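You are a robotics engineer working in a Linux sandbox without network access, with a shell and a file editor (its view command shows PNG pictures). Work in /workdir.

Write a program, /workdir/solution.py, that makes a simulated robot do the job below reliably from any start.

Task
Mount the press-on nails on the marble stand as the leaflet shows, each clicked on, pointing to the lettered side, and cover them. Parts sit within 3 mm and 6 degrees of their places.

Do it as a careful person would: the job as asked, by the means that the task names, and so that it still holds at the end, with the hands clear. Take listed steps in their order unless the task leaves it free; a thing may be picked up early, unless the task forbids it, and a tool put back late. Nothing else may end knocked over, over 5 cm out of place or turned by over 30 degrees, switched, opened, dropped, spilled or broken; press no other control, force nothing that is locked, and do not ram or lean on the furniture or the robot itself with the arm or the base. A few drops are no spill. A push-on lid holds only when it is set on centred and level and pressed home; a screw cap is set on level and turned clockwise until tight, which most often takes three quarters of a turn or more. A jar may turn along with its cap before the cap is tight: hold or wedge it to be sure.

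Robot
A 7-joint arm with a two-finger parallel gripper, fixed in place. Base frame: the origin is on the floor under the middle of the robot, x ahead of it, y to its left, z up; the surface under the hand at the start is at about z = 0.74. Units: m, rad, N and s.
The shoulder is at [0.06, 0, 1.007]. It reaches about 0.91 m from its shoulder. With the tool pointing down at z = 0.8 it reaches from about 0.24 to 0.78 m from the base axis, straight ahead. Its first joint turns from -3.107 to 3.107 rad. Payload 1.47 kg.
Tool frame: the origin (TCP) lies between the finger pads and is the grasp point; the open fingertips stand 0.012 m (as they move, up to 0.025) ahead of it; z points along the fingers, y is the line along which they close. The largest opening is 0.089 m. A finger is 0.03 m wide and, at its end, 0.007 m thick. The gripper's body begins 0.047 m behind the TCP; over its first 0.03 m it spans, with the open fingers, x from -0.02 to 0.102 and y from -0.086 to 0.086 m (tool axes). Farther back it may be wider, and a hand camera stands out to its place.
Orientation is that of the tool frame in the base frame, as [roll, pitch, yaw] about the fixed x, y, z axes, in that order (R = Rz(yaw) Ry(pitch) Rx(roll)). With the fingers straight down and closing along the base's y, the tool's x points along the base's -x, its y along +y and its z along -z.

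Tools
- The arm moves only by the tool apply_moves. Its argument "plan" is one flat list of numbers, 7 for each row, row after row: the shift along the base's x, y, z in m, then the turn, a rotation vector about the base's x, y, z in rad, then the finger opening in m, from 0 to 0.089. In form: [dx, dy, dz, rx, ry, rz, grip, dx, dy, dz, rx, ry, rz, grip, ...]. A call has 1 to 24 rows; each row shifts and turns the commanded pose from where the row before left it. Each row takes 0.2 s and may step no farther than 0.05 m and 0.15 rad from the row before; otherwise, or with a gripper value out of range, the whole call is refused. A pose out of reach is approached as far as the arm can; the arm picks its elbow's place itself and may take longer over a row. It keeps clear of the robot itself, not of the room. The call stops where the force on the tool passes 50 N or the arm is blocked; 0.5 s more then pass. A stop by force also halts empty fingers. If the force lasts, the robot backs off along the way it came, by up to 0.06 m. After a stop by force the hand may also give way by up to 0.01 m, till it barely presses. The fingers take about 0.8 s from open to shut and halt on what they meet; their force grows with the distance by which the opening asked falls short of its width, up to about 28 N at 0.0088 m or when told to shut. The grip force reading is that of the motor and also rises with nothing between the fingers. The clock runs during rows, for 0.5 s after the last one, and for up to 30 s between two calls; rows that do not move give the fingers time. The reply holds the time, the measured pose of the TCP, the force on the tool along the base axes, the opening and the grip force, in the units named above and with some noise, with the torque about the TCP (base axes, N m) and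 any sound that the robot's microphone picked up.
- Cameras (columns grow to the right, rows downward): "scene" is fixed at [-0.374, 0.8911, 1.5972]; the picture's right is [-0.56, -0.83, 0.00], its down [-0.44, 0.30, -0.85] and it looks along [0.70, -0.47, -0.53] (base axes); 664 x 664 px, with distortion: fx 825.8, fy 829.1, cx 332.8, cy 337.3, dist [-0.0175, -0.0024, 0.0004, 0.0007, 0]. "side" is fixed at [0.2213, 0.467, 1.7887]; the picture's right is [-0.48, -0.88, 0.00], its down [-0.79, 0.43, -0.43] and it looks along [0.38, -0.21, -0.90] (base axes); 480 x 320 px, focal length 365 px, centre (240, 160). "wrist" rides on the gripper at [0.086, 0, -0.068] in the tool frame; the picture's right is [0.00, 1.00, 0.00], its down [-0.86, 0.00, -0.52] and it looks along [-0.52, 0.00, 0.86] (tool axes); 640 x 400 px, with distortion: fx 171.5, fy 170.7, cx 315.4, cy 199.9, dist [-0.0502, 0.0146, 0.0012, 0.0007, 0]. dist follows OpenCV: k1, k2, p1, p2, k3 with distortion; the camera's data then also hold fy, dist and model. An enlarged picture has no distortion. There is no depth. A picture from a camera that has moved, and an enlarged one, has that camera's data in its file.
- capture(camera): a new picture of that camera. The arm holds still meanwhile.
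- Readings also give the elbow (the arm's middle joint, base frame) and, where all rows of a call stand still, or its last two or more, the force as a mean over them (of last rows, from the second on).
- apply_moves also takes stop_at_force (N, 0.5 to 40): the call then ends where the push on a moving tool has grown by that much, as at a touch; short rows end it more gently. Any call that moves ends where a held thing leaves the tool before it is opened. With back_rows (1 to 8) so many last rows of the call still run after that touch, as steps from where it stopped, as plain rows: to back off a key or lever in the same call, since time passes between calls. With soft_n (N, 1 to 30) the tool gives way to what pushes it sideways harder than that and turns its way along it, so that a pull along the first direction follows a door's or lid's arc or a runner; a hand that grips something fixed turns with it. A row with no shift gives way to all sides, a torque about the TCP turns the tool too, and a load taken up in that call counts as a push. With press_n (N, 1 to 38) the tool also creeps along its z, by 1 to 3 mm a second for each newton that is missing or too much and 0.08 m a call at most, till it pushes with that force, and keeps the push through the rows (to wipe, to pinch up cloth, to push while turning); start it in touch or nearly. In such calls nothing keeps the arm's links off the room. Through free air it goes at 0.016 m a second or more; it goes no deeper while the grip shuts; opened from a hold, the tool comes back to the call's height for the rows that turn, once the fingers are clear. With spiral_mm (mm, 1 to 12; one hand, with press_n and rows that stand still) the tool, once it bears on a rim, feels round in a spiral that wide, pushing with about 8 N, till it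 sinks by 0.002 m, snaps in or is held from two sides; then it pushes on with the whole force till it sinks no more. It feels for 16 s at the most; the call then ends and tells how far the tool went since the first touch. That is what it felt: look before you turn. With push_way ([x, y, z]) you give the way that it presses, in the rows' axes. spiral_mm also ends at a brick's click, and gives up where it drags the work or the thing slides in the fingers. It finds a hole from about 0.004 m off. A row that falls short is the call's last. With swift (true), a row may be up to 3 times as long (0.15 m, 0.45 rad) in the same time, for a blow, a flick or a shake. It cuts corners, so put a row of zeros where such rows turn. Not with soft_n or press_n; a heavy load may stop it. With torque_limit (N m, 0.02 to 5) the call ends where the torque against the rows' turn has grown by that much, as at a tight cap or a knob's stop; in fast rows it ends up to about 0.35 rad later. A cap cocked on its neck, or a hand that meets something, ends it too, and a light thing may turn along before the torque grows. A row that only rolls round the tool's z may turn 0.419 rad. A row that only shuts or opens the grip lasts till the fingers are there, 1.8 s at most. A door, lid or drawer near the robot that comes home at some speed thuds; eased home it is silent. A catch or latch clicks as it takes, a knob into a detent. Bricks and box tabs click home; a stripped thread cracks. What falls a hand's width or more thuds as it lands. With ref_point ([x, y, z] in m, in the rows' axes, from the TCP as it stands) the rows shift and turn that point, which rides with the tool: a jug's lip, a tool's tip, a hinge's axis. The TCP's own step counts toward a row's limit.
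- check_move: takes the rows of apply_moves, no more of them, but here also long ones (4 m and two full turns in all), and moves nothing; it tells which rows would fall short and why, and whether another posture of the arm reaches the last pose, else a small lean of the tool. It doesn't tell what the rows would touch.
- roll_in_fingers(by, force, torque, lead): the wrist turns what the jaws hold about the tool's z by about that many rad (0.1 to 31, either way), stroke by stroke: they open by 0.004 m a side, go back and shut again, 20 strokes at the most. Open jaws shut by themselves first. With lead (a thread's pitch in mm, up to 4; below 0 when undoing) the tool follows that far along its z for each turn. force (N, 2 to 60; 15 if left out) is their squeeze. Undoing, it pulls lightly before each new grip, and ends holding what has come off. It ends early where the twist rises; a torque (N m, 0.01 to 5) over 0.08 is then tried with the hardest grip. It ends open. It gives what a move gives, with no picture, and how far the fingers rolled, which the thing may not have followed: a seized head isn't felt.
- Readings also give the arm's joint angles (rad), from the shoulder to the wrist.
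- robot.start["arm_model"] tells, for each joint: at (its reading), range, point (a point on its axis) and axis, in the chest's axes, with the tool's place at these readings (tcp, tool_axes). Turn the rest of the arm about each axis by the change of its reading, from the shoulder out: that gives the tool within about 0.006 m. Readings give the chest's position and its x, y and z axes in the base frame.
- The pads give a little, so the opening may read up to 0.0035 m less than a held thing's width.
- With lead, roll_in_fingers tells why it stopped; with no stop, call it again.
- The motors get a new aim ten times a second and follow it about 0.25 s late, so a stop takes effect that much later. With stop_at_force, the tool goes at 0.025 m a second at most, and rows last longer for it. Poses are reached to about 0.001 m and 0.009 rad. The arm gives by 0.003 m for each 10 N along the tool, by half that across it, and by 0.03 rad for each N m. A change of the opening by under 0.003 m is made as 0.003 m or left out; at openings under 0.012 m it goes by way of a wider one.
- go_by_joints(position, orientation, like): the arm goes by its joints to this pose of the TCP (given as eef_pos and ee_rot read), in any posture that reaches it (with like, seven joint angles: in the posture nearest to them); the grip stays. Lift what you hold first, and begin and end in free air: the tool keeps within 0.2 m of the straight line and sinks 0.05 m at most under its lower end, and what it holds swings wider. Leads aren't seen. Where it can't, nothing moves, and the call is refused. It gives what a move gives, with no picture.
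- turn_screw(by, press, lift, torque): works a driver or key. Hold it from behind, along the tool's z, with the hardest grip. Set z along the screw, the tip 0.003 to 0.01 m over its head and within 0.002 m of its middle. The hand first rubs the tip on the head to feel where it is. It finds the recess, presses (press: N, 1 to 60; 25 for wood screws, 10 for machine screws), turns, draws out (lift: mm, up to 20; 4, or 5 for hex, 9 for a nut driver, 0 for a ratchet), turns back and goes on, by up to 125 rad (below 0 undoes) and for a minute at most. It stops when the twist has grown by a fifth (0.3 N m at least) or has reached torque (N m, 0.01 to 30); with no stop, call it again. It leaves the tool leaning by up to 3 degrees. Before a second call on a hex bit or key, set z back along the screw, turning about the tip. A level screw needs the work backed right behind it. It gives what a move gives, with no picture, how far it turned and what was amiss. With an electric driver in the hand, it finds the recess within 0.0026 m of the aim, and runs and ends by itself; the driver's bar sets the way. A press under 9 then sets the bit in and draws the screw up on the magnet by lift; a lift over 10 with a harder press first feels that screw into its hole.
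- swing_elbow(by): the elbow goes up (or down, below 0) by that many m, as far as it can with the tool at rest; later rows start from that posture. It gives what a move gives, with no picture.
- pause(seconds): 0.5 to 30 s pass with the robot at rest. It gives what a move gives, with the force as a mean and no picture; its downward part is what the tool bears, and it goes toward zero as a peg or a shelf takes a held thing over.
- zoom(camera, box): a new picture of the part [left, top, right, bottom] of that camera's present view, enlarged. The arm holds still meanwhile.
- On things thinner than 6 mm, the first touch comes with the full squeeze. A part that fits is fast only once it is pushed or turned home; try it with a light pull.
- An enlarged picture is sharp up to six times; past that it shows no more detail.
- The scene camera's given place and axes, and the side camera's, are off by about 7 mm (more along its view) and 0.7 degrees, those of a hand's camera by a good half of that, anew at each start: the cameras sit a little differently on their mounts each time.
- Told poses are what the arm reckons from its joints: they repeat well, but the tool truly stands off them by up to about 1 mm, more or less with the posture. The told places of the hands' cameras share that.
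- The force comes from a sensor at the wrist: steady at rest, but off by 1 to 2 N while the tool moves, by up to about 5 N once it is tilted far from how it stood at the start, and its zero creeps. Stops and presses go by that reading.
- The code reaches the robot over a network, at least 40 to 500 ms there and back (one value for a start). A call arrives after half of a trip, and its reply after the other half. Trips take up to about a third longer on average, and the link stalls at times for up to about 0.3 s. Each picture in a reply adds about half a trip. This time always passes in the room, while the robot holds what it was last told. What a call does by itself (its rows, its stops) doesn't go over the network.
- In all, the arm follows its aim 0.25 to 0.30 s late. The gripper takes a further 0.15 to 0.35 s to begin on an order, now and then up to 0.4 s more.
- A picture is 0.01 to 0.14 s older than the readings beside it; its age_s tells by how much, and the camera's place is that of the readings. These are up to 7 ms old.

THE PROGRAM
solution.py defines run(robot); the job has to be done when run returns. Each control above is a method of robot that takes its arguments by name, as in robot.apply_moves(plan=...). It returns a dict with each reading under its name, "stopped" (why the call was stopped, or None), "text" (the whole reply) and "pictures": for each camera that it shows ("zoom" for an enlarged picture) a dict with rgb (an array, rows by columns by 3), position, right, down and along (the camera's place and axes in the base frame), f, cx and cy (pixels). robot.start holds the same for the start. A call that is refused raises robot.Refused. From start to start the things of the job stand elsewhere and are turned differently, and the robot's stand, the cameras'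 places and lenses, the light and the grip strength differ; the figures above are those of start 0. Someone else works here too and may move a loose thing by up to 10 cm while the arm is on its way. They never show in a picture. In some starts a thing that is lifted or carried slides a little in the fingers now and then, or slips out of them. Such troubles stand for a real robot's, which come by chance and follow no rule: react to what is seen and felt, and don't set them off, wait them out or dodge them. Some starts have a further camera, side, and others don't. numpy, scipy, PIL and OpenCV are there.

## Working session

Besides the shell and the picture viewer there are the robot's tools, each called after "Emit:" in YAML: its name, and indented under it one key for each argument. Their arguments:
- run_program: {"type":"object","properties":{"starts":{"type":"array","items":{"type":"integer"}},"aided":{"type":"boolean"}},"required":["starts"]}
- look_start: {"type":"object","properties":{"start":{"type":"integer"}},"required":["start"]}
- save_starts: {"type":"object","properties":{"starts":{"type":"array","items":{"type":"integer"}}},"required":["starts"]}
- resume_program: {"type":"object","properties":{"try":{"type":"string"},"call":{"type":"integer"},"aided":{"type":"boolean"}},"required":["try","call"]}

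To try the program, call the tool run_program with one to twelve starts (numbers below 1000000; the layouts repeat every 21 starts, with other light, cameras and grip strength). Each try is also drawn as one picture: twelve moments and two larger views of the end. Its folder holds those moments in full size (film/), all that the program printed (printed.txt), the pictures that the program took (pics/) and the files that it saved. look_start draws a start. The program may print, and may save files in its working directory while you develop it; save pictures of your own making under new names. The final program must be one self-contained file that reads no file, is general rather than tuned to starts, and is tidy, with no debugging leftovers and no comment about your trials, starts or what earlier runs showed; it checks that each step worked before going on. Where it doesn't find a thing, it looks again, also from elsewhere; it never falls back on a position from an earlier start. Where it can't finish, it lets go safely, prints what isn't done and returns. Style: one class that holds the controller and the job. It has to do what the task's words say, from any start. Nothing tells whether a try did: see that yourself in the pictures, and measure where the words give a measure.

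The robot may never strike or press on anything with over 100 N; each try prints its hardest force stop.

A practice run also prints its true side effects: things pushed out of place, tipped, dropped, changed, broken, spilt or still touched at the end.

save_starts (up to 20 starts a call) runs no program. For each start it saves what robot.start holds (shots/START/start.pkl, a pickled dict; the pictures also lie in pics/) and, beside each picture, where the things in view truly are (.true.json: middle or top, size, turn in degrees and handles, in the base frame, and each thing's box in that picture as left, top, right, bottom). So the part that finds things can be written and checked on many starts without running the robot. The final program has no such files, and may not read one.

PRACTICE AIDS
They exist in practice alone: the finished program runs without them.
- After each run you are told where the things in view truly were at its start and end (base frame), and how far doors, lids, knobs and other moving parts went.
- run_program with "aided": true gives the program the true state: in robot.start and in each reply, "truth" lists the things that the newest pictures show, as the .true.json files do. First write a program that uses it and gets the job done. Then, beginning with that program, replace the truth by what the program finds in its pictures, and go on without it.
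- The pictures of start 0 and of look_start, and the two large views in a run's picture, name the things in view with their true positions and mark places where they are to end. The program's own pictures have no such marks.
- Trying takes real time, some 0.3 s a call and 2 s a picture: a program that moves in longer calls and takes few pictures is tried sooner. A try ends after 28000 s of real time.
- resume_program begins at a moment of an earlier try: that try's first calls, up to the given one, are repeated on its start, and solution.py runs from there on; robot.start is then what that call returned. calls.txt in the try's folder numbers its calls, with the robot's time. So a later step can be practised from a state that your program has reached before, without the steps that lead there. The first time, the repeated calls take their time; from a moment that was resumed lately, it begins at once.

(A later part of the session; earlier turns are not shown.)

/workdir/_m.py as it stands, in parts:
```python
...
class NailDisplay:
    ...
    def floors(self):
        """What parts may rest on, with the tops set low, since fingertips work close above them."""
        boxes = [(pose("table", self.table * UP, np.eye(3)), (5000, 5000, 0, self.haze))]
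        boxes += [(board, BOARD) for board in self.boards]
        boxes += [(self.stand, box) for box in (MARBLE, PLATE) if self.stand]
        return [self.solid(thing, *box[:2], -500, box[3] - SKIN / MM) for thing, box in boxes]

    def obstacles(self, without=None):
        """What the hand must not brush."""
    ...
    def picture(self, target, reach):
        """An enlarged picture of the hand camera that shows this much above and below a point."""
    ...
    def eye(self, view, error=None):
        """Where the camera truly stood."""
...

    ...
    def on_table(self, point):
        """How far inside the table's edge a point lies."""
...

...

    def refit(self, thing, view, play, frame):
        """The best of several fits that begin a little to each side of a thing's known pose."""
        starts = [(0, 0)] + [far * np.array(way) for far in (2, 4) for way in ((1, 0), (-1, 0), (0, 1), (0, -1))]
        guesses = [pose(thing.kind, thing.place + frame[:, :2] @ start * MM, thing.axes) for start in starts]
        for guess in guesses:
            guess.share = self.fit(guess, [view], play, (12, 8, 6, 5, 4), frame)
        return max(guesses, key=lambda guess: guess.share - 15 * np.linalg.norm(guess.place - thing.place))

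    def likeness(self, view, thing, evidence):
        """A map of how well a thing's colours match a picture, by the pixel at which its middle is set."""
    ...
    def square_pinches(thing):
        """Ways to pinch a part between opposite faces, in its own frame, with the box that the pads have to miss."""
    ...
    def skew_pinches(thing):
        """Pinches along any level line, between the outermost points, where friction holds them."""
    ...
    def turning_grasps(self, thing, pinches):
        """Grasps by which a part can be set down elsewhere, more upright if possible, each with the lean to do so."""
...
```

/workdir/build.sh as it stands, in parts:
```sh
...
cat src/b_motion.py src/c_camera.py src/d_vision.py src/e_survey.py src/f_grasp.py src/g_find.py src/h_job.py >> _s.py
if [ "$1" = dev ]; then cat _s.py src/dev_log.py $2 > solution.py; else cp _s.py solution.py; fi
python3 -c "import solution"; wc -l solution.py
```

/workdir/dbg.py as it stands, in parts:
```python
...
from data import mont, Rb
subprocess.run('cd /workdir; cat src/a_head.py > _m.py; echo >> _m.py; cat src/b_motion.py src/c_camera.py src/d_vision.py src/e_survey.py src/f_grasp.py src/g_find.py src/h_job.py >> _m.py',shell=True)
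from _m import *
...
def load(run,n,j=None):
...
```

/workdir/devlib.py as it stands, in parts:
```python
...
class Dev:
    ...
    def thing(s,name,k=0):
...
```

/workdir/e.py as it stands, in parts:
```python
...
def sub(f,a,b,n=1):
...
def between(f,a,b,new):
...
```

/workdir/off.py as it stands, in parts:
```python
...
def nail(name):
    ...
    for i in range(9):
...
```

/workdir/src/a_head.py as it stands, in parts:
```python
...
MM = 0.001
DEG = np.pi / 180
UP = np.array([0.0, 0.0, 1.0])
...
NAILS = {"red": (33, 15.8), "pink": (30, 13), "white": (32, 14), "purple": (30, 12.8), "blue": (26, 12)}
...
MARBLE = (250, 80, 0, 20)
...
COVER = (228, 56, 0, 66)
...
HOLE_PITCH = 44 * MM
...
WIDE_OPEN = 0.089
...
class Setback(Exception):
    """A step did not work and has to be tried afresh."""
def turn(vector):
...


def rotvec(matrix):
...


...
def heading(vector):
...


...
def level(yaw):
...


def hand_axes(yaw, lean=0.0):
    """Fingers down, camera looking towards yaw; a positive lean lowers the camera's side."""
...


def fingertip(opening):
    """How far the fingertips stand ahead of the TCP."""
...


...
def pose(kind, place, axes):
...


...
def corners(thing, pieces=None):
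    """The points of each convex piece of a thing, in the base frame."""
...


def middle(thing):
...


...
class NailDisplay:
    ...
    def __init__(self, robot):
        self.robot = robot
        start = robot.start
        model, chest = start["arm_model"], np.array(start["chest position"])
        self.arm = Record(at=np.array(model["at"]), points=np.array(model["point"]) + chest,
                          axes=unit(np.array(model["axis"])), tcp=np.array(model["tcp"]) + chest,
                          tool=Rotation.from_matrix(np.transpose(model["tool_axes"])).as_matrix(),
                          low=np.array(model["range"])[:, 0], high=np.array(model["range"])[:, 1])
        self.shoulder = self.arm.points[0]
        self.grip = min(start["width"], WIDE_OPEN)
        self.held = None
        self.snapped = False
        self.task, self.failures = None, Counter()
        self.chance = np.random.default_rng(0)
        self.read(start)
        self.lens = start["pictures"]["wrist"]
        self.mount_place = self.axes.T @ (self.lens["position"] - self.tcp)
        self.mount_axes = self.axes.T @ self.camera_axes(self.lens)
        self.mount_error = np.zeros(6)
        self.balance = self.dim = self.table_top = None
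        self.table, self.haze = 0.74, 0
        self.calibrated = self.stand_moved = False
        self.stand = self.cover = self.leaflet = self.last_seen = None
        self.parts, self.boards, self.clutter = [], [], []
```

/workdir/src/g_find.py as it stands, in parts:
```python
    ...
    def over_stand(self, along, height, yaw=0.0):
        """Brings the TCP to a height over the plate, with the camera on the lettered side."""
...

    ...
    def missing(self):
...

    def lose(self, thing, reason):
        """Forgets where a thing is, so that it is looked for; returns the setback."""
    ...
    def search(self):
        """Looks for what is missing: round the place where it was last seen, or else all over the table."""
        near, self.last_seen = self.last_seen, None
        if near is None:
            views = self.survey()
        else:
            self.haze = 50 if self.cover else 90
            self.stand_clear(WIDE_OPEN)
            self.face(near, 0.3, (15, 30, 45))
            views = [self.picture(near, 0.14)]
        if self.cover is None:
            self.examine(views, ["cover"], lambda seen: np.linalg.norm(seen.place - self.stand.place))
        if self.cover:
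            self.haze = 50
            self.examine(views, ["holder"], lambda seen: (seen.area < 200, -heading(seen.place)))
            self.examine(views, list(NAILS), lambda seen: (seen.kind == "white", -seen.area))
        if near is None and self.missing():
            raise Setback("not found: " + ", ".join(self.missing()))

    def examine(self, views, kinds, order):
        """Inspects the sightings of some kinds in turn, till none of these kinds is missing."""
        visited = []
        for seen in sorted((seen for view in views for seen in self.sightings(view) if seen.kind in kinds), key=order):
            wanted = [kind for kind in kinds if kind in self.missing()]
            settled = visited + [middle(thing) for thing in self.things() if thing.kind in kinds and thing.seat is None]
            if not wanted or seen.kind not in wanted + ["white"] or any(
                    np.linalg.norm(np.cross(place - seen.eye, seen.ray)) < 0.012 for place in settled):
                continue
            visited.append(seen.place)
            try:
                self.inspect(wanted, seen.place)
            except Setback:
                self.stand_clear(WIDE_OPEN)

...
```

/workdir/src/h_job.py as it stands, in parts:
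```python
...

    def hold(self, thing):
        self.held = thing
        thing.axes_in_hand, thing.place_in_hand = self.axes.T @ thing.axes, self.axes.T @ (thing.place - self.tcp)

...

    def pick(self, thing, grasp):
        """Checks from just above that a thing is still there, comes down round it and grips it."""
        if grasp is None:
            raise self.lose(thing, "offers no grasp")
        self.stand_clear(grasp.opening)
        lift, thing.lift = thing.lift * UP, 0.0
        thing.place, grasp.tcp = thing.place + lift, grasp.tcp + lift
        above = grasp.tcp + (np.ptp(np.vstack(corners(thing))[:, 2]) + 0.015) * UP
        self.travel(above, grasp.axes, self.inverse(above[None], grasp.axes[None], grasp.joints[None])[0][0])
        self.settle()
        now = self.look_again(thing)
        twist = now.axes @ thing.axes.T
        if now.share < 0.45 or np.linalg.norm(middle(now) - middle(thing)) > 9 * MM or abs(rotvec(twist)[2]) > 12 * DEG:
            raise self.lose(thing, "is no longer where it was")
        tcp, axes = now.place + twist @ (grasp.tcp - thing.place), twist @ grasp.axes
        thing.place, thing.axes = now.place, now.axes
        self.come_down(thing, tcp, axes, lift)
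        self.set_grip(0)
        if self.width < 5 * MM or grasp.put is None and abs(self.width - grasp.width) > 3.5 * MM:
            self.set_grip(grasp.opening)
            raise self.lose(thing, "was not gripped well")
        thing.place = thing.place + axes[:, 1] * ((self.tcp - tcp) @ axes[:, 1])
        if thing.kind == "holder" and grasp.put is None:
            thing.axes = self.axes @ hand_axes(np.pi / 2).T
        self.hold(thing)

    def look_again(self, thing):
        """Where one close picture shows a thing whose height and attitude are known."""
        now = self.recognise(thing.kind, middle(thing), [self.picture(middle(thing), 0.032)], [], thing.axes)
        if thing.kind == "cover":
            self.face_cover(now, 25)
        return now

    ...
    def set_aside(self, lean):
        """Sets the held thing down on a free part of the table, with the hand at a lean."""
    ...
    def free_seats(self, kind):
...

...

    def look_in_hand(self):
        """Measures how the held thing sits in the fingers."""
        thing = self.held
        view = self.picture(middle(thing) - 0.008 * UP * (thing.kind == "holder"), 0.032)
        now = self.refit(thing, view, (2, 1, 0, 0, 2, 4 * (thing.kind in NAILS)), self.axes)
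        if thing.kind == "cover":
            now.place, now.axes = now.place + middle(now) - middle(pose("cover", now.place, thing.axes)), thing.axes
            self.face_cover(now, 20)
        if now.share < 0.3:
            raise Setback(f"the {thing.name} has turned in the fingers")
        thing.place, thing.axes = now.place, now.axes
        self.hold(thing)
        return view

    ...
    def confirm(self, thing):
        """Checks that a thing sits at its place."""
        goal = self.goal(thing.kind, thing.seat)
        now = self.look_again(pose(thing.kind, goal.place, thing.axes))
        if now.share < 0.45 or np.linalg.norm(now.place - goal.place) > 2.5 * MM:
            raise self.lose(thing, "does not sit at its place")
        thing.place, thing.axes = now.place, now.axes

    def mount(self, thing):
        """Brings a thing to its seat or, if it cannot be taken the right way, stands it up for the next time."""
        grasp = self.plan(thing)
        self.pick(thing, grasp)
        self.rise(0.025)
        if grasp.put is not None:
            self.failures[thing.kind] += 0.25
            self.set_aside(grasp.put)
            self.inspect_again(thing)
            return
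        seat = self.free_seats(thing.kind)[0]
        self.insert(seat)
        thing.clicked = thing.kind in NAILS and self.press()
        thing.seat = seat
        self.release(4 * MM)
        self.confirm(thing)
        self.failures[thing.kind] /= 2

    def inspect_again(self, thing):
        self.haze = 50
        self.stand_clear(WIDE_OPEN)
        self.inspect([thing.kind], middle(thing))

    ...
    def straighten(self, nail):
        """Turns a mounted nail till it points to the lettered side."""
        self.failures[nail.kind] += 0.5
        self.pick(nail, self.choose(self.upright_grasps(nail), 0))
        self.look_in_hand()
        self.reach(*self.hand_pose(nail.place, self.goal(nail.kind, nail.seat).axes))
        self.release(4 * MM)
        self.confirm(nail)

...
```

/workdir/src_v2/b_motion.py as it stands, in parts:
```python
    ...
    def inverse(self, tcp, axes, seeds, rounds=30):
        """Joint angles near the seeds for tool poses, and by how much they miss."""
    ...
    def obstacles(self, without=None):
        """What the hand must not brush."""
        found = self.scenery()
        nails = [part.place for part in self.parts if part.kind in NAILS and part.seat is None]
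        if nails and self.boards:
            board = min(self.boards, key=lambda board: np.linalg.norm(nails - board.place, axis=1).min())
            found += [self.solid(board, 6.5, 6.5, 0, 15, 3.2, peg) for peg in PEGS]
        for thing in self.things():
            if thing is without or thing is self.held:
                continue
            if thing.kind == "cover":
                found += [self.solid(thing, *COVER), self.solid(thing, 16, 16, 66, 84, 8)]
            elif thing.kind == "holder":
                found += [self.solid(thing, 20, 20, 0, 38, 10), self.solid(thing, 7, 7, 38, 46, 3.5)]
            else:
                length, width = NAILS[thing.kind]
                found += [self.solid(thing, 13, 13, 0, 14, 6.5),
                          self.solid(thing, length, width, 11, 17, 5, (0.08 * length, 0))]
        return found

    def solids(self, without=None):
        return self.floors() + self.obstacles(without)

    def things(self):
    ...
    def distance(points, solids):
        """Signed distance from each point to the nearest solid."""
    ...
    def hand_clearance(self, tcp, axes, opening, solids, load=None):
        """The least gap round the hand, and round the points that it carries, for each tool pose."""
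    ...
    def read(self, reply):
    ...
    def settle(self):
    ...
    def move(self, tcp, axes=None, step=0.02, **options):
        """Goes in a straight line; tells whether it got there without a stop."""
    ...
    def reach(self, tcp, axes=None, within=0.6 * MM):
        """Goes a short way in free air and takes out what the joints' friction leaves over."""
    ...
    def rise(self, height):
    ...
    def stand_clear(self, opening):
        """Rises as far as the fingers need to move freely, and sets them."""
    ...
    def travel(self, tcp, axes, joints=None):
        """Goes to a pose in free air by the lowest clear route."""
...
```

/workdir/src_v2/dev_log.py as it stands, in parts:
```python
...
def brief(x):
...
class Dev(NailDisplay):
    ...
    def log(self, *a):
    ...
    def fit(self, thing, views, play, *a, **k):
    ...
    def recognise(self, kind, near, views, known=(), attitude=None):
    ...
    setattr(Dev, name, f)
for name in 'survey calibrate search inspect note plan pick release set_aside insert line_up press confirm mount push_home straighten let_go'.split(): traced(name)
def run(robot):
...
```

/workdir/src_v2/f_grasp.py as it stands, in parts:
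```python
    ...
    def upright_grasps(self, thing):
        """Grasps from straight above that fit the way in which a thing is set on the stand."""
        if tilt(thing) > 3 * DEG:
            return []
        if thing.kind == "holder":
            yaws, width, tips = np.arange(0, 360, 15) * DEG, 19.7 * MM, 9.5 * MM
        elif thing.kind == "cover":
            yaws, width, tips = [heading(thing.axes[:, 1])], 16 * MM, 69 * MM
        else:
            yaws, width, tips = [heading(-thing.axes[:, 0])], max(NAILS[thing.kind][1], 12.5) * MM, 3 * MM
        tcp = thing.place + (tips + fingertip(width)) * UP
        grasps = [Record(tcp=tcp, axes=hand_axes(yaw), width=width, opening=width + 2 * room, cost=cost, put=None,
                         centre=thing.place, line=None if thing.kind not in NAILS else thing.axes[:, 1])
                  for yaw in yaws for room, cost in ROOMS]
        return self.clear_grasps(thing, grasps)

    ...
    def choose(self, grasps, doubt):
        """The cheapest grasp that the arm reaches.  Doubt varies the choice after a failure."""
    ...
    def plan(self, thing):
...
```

View /workdir/m.png

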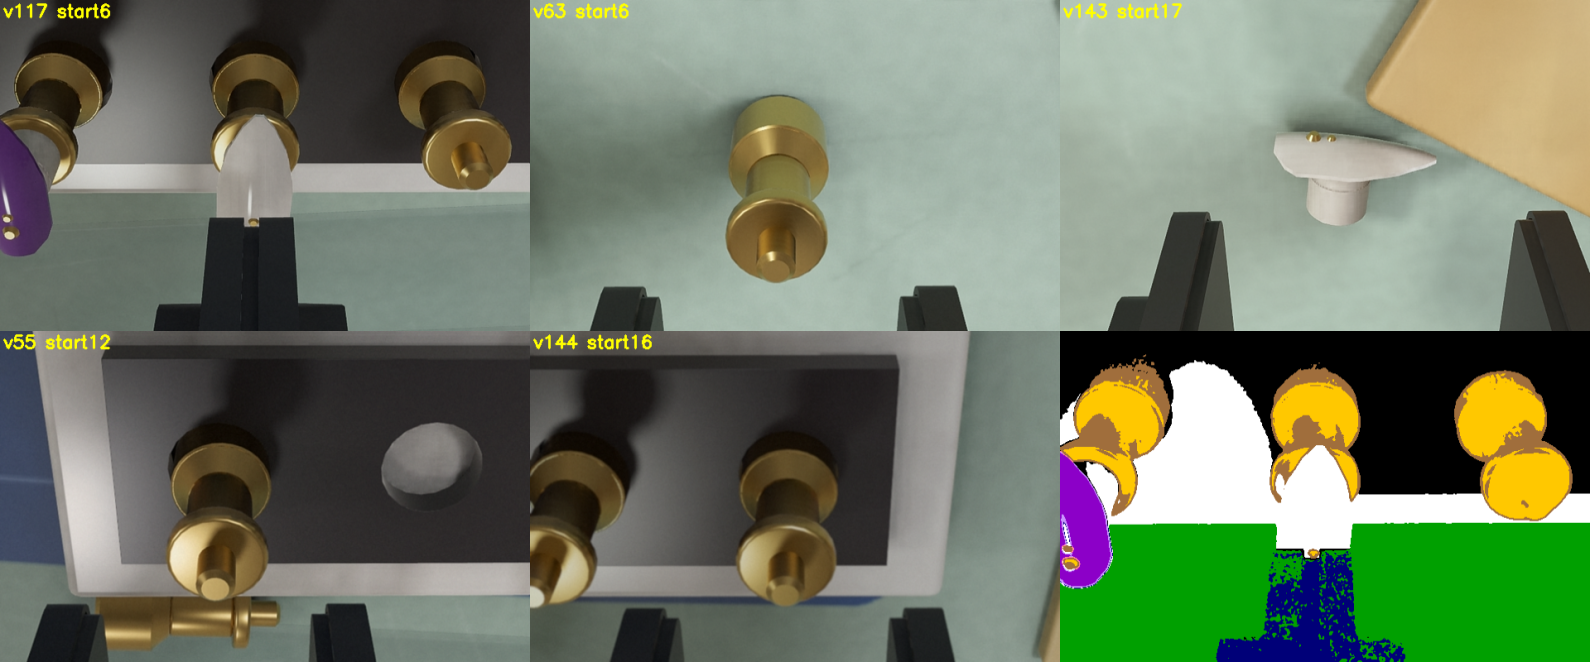

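```bash
cd /workdir; cat > p3.py <<'E'
from e import *
sub('h_job.py','''        now = self.recognise(thing.kind, middle(thing), [self.picture(middle(thing), 0.032)], [], thing.axes)
        if thing.kind''','''        view = self.picture(middle(thing), 0.032)
        now = max(self.recognise(thing.kind, middle(thing), [view], [], thing.axes),
                  self.refit(thing, view, (2, 2, 0, 0, 0, 6), np.eye(3)), key=lambda guess: guess.share)
        if thing.kind''')
sub('h_job.py','if now.share < 0.45 or np.linalg.norm(middle','if now.share < 0.38 or np.linalg.norm(middle')
sub('h_job.py','if now.share < 0.45 or np.linalg.norm(now.place','if now.share < 0.36 or np.linalg.norm(now.place')
sub('h_job.py','''        if thing.kind == "holder" and grasp.put is None:''','''        if thing.kind not in NAILS and grasp.put is None:''')
sub('f_grasp.py','yaws, width, tips = [heading(thing.axes[:, 1])], 16','yaws, width, tips = heading(thing.axes[:, 1]) + np.array([0, np.pi]), 16')
sub('g_find.py','''        near, self.last_seen = self.last_seen, None
        if near is None:
''','''        near, self.last_seen = self.last_seen, None
        if self.calibrated and not self.stand_moved and (
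                self.failures["search"] if near is None else self.distance(near, [self.solid(self.stand, *MARBLE)]) < 0):
            self.check_seats()
            if not self.missing():
                return
        if near is None:
''')
sub('g_find.py','''    def examine(self''','''    def check_seats(self):
        """Looks whether missing parts sit at their places after all."""
        self.haze = 50 if self.cover else 90
        for kind, seat in [(kind, seat) for kind in self.missing() if kind != "cover" for seat in self.free_seats(kind)]:
            if kind in self.missing() and (kind == "holder" or seat not in self.free_seats("holder")):
                self.stand_clear(WIDE_OPEN)
                self.over_stand(seat * HOLE_PITCH, 0.1)
                goal = self.goal(kind, seat)
                view = self.picture(middle(goal), 0.035)
                guesses = [pose(kind, goal.place, turn(yaw * DEG * UP) @ goal.axes)
                           for yaw in range(0, 360 if kind in NAILS else 1, 15)]
                for guess in guesses:
                    guess.share = self.fit(guess, [view], (2, 2, 0, 0, 0, 8), (20, 14, 10, 7, 5, 4))
                part = max(guesses, key=lambda guess: guess.share)
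                if part.share > 0.45 and np.linalg.norm(part.place - goal.place) < 4 * MM:
                    part.seat = seat
                    self.parts.append(part)

    def examine(self''')
sub('h_job.py','''        if grasp is None:
            raise self.lose(thing, "offers no grasp")
''','')
sub('h_job.py','''    def mount(self, thing):
        """Brings a thing to its seat or, if it cannot be taken the right way, stands it up for the next time."""
        grasp = self.plan(thing)
        self.pick(thing, grasp)
        self.rise(0.025)
        if grasp.put is not None:
            self.failures[thing.kind] += 0.25
            self.set_aside(grasp.put)
            self.inspect_again(thing)
            return
''','''    def mount(self, thing):
        """Brings a thing to its seat or, if it cannot be taken the right way, stands it up for the next time."""
        grasp = self.plan(thing)
        if grasp is None:
            self.failures[thing.kind] += 0.5
            self.make_room(thing)
            return
        if grasp.put is not None:
            self.failures[thing.kind] += 0.25
            self.shift(thing, grasp)
            return
        self.pick(thing, grasp)
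        self.rise(0.025)
''')
sub('h_job.py','''    def inspect_again(self, thing):
        self.haze = 50
''','''    def shift(self, thing, grasp):
        """Moves a thing to a free part of the table."""
        self.pick(thing, grasp)
        self.rise(0.025)
        self.set_aside(grasp.put or 0.0)
        self.inspect_again(thing)

    def make_room(self, thing):
        """Frees a part that offers no grasp: takes away a loose thing beside it, or else nudges it."""
        for other in self.things():
            if other is not thing and other.seat is None and self.distance(middle(thing), self.bulk(other)) < 0.04:
                self.ignored = other
                helps, self.ignored = self.plan(thing), None
                grasp = helps and self.plan(other)
                if grasp:
                    self.shift(other, grasp)
                    return
        self.nudge(thing)

    def nudge(self, thing):
        """Pushes a part a little way towards open room with the shut fingertips."""
        centre, solids = middle(thing), self.solids(thing)
        points = np.vstack(corners(thing)) - centre
        pushes = []
        for yaw, (across, half), lean, above in product(np.arange(0, 360, 20) * DEG, ((0, 15), (180, 15), (90, 7), (-90, 7)),
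                                                        (0, -25, 25), (0, 5)):
            way, axes = level(yaw), hand_axes(yaw + across * DEG, lean * DEG)
            tip = centre + way * ((points @ way).min() - half * MM - 4 * MM) + (above - 3 + 0.25 * abs(lean)) * MM * UP
            start = tip - axes[:, 2] * fingertip(0)
            path = np.array([start + 0.03 * UP, start + 0.012 * UP] + [start + way * far for far in (0, 0.012, 0.024)])
            gap = self.hand_clearance(path, np.array([axes] * len(path)), 0, solids).min()
            ahead = self.distance(centre + points[::5] + 0.022 * way + 2 * MM * UP, solids[1:]).min()
            if gap > 3 * MM and ahead > 0 and self.on_table(centre + 0.022 * way) > 0.05:
                pushes.append(Record(tcp=start, axes=axes, way=way, cost=0.05 * half + 0.03 * abs(lean) + 0.2 * above
                                     - 60 * min(ahead, 0.03) - 100 * min(gap, 8 * MM)))
        push = self.choose(pushes, 1.0)
        if push is None:
            raise self.lose(thing, "cannot be reached")
        self.stand_clear(0)
        self.travel(push.tcp + 0.035 * UP, push.axes, self.posture_above(push, 0.035))
        self.lose(thing, "is being moved")
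        self.reach(push.tcp, push.axes)
        self.move(push.tcp + 0.024 * push.way, step=3 * MM, stop_at_force=6)
        self.move(self.tcp - 3 * MM * push.way)
        self.inspect_again(pose(thing.kind, thing.place + 0.02 * push.way, thing.axes))

    def inspect_again(self, thing):
        self.haze = 50
''')
sub('h_job.py','''        above = grasp.tcp + (np.ptp(np.vstack(corners(thing))[:, 2]) + 0.015) * UP
        self.travel(above, grasp.axes, self.inverse(above[None], grasp.axes[None], grasp.joints[None])[0][0])
        self.settle()
''','''        self.hover(grasp, np.ptp(np.vstack(corners(thing))[:, 2]) + 0.015)
''')
sub('h_job.py','''        self.travel(push.tcp + 0.035 * UP, push.axes, self.posture_above(push, 0.035))
''','''        self.hover(push, 0.035)
''')
sub('h_job.py','''    def pick(self''','''    def hover(self, grasp, height):
        above = grasp.tcp + height * UP
        self.travel(above, grasp.axes, self.inverse(above[None], grasp.axes[None], grasp.joints[None])[0][0])
        self.settle()

    def pick(self''')
sub('h_job.py','''        self.pick(nail, self.choose(self.upright_grasps(nail), 0))
''','''        grasp = self.choose(self.upright_grasps(nail), 0)
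        if grasp is None:
            raise Setback(f"the {nail.name} cannot be turned")
        self.pick(nail, grasp)
''')
between('b_motion.py','        for thing in self.things():\n            if thing is without','    def solids(','''        return found + [solid for thing in self.things() if thing not in (without, self.held, self.ignored)
                        for solid in self.bulk(thing)]

    def bulk(self, thing):
        if thing.kind == "cover":
            return [self.solid(thing, *COVER), self.solid(thing, 16, 16, 66, 84, 8)]
        if thing.kind == "holder":
            return [self.solid(thing, 20, 20, 0, 38, 10), self.solid(thing, 7, 7, 38, 46, 3.5)]
        length, width = NAILS[thing.kind]
        return [self.solid(thing, 13, 13, 0, 14, 6.5), self.solid(thing, length, width, 11, 17, 5, (0.08 * length, 0))]

''')
sub('b_motion.py','        self.held = None\n        self.snapped = False' if 0 else 'xx','') if 0 else None
sub('a_head.py','xx','') if 0 else None
s=open('src/b_motion.py').read()
if 'self.held = None\n        self.snapped' in s: sub('b_motion.py','self.held = None\n        self.snapped','self.held = self.ignored = None\n        self.snapped')
else: sub('a_head.py','self.held = None\n        self.snapped','self.held = self.ignored = None\n        self.snapped')
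sub('dev_log.py',"insert line_up press","insert line_up check_seats make_room nudge shift press")
sub('dev_log.py','''    def look_in_hand(self):''','''    def refit(self, thing, view, play, frame):
        self.quiet += 1; r = super().refit(thing, view, play, frame); self.quiet -= 1
        self.log('refit', brief(view), brief(r), 'd', ((r.place - thing.place)*1e3).round(2), (rotvec(r.axes @ thing.axes.T)/DEG).round(1)); return r
    def face_cover(self, cover, span):
        a = pose('cover', cover.place, cover.axes); super().face_cover(cover, span)
        self.log('face_cover v%d' % self.n, brief(cover), 'd', ((cover.place - a.place)*1e3).round(2), (rotvec(cover.axes @ a.axes.T)/DEG).round(1))
    def check_seats(self):
        self.quiet += 1; self.shares = []; super().check_seats(); self.quiet -= 1; self.log('seats best', max(self.shares, default=0))
    def look_in_hand(self):''')
between('dev_log.py','    def look_in_hand(self):','    def hold(','')
E
python3 p3.py; ./build.sh dev; cat > w4.py <<'E'
from dbg import *
import re,time
for run in ('017_start12','017_start17'):
    L=open('runs/'+run+'/log.txt').read().split('\n')
    k=[i for i,l in enumerate(L) if 'offers no grasp' in l][0]
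    print('\n'.join(l[:170] for l in L[k-8:k+1]))
E
python3 w4.py
```

```text
1743 solution.py
 316.5 #208   inspect [holder] [598.6 -30.3 761.9]
 323.4 #214    recognise [v45 v46] <holder [603.1 -47.5 750.5] rpy[ 93.1 -13.6 179.6] s0.58> d [ 2.53  2.33 -6.27] 
 323.4 #214    note <holder [603.1 -47.5 750.5] rpy[ 93.1 -13.6 179.6] s0.58> [v45 v46]
 323.4 #214     fit holder [v45 v46] s0.53 d [-0.01  0.03  0.  ] [ 0.    0.   -0.03]
 323.4 #214     -> True cpu 0.0
 323.4 #214  mount <holder [603.1 -47.5 750.6] rpy[ 93.1 -13.6 179.6] s0.58>
 323.4 #214   plan <holder [603.1 -47.5 750.6] rpy[ 93.1 -13.6 179.6] s0.58>
 323.4 #214   pick <holder [603.1 -47.5 750.6] rpy[ 93.1 -13.6 179.6] s0.58> None
 323.4 #214    SETBACK the holder offers no grasp
1172.9 #983   inspect [pink] [453.5 113.3 751.9]
1178.3 #989    recognise [v138 v139] <pink [467.1 107.7 753.1] rpy[ 137.4   -1.3 -145.1] s0.90> d [ 2.19 -0.85  4.13] 
1178.3 #989    note <pink [467.1 107.7 753.1] rpy[ 137.4   -1.3 -145.1] s0.90> [v138 v139]
1178.3 #989     fit pink [v138 v139] s0.88 d [-0.  0.  0.] [ 0.    0.   -0.01]
1178.3 #989     -> True cpu 0.0
1178.3 #989  mount <blue [ 611.2 -114.8  745.8] rpy[  1.2 -72.1 -87.1] s0.79>
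1178.3 #989   plan <blue [ 611.2 -114.8  745.8] rpy[  1.2 -72.1 -87.1] s0.79>
1178.3 #989   pick <blue [ 611.2 -114.8  745.8] rpy[  1.2 -72.1 -87.1] s0.79> None
1178.3 #989    SETBACK the blue nail offers no grasp
```

```bash
cd /workdir; cat > w5.py <<'E'
from dbg import *
import re,time
R=lambda a:Rotation.from_euler('xyz',a,degrees=True).as_matrix()
class Stop(Exception): pass
for run,n,kind,p,a in (('017_start12',46,'holder',(603.1,-47.5,750.6),(93.1,-13.6,179.6)),('017_start17',139,'blue',(611.2,-114.8,745.8),(1.2,-72.1,-87.1))):
    j,v=load(run,n); j.calibrated=True; j.haze=0
    if kind=='holder': t=pose(kind,np.array(p)*MM,R(a)); j.parts.append(t)
    else: t=[x for x in j.parts if x.kind==kind][0]
    t0=time.time(); print(run,j.plan(t),time.time()-t0, [(b.place,heading(b.axes[:,0])/DEG) for b in j.boards])
    def shift(o,g): print('shift',o.kind,g.tcp); raise Stop
    def hover(g,h): print('push',g.tcp,g.way,g.cost,g.axes); raise Stop
    j.shift=shift; j.hover=hover; j.stand_clear=lambda o:None
    t0=time.time()
    try: j.make_room(t)
    except Stop: pass
    except Setback as e: print(e)
    print(time.time()-t0)
E
python3 w5.py; python3 dbg.py 017_start12 45 46 017_start17 140 141
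```

```text
017_start12 None 2.1974048614501953 [(array([0.55, 0.35, 0.74]), np.float64(-90.03971099406462)), (array([ 0.55, -0.24,  0.74]), np.float64(-90.13483095649379))]
shift cover [0.64 0.05 0.83]
2.383997678756714
017_start17 None 2.9053263664245605 [(array([0.55, 0.45, 0.74]), np.float64(-90.18666271358147)), (array([ 0.55, -0.14,  0.74]), np.float64(-90.12829321437033))]
push [ 0.59 -0.11  0.78] [0.94 0.34 0.  ] -0.8741575000020285 [[-0.34  0.94  0.  ]
 [ 0.94  0.34  0.  ]
 [ 0.    0.   -1.  ]]
0.9382307529449463
```

View /workdir/m.png

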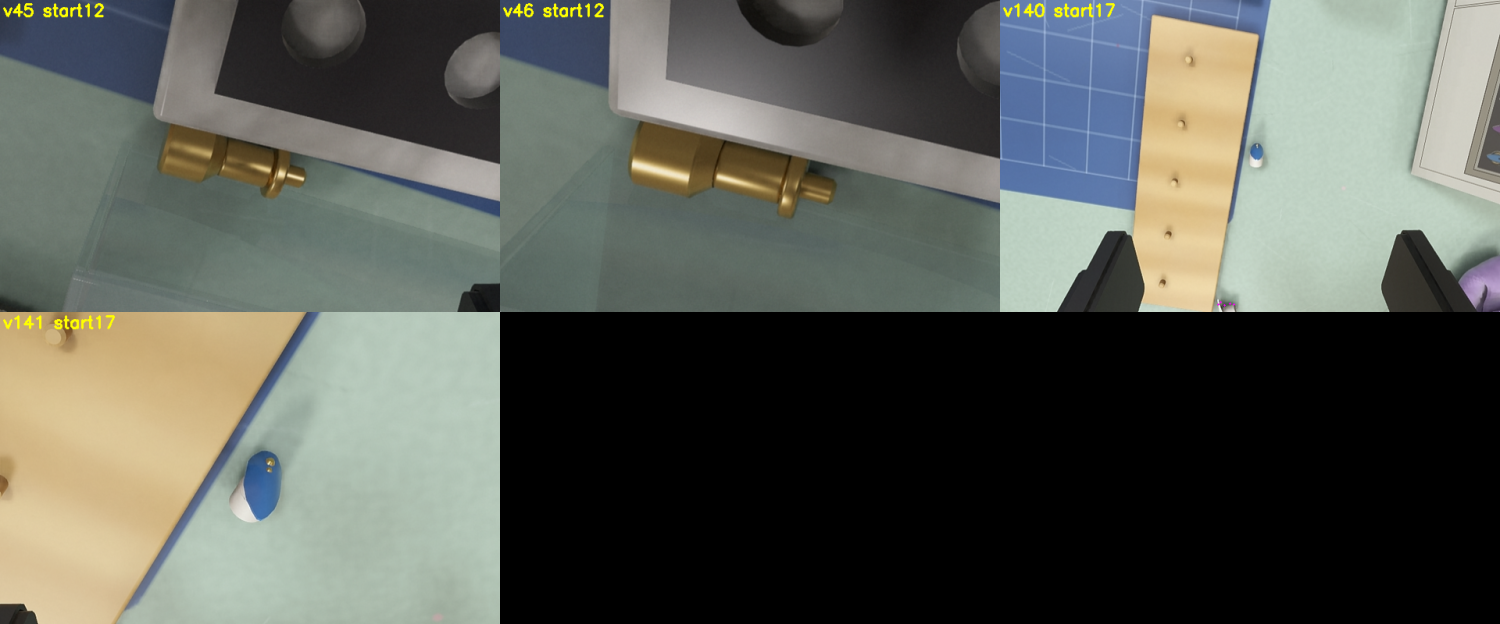

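```bash
cd /workdir; cat > w6.py <<'E'
from dbg import *
j,v=load('017_start17',139); j.calibrated=True; j.haze=0
t=[x for x in j.parts if x.kind=='blue'][0]; print(t.place*1e3,t.axes, np.vstack(corners(t))[:,2].min(), j.table)
cg=j.clear_grasps
def f(th,g):
    r=cg(th,g); print(len(g),len(r),end=' | '); return r
j.clear_grasps=f
for P in (j.square_pinches(t),j.skew_pinches(t)):
    G=j.turning_grasps(t,P); print('\n',len(P),len(G),sorted(g.cost for g in G)[:3]); print(j.choose(G,0))
E
python3 w6.py
```

```text
[ 611.22 -114.78  745.81] [[ 0.02  1.   -0.07]
 [-0.31  0.07  0.95]
 [ 0.95  0.01  0.31]] 0.7398607876391274 0.7398607876391274
3276 0 | 1092 0 | 2184 0 | 
 5 0 []
None
2376 0 | 2520 0 | 2970 0 | 2772 0 | 2664 0 | 2628 0 | 2466 0 | 2538 0 | 2628 0 | 2664 0 | 2736 0 | 2862 0 | 2448 0 | 2358 0 | 
 14 0 []
None
```

```bash
cd /workdir; cat >> w6.py <<'E'
print()
for s in j.floors()+[None]+j.obstacles(t):
    if s is None: print('--'); continue
    d=j.distance(middle(t)[None]+np.array([0,0,0.05])[None,:]*np.array([[0],[1],[2]]),[s])
    if d.min()<.08: print(s.centre*1e3,s.half*1e3,d*1e3)
print(j.haze, j.ignored)
E
python3 w6.py | tail -22
```

```text
[ 611.22 -114.78  745.81] [[ 0.02  1.   -0.07]
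 [-0.31  0.07  0.95]
 [ 0.95  0.01  0.31]] 0.7398607876391274 0.7398607876391274
3276 0 | 1092 0 | 2184 0 | 
 5 0 []
None
2376 0 | 2520 0 | 2970 0 | 2772 0 | 2664 0 | 2628 0 | 2466 0 | 2538 0 | 2628 0 | 2664 0 | 2736 0 | 2862 0 | 2448 0 | 2358 0 | 
 14 0 []
None

[  0.     0.   489.11] [2500.   2500.    249.25] [ 10.52  60.52 110.52]
[ 548.57 -144.09  493.11] [140.    45.   253.25] [ 17.07  55.17 103.91]
--
[536.69 -89.06 747.36] [3.25 3.25 7.5 ] [ 72.35  84.69 118.64]
0 None
```

```bash
cd /workdir; cat > w6.py <<'E'
from dbg import *
j,v=load('017_start17',139); j.calibrated=True; j.haze=0
t=[x for x in j.parts if x.kind=='blue'][0]
def f(th,g):
    g=[x for x in g if x.opening==g[0].opening]; tcp,axes=np.array([x.tcp for x in g]),np.array([x.axes for x in g])
    a=j.hand_clearance(tcp,axes,g[0].opening,j.floors()); b=j.hand_clearance(tcp,axes,g[0].opening,j.obstacles(t)); print(g[0].opening,a.max()*1e3,b.max()*1e3,np.minimum(a,b).max()*1e3)
    k=a.argmax(); print(tcp[k]*1e3, [(s.centre*1e3,j.hand_clearance(tcp[k:k+1],axes[k:k+1],g[0].opening,[s])*1e3) for s in j.solids(t) if j.hand_clearance(tcp[k:k+1],axes[k:k+1],g[0].opening,[s])<.01])
    return []
j.clear_grasps=f
j.turning_grasps(t,j.square_pinches(t))
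E
python3 w6.py
```

```text
0.0245 -2.26152415562466 48.82072454740463 -2.26152415562466
[ 610.63 -106.57  769.03] [(array([  0.  ,   0.  , 489.11]), array([2.28])), (array([ 548.57, -144.09,  493.11]), array([-2.26]))]
0.0245 1.2274885152523396 50.59097339530004 1.2274885152523396
[609.76 -94.47 773.07] [(array([  0.  ,   0.  , 489.11]), array([9.23])), (array([ 548.57, -144.09,  493.11]), array([1.23]))]
0.028800000000000003 -0.2092013249152258 65.07141359439841 -0.2092013249152258
[ 621.36 -112.74  768.8 ] [(array([  0.  ,   0.  , 489.11]), array([-0.21]))]
```

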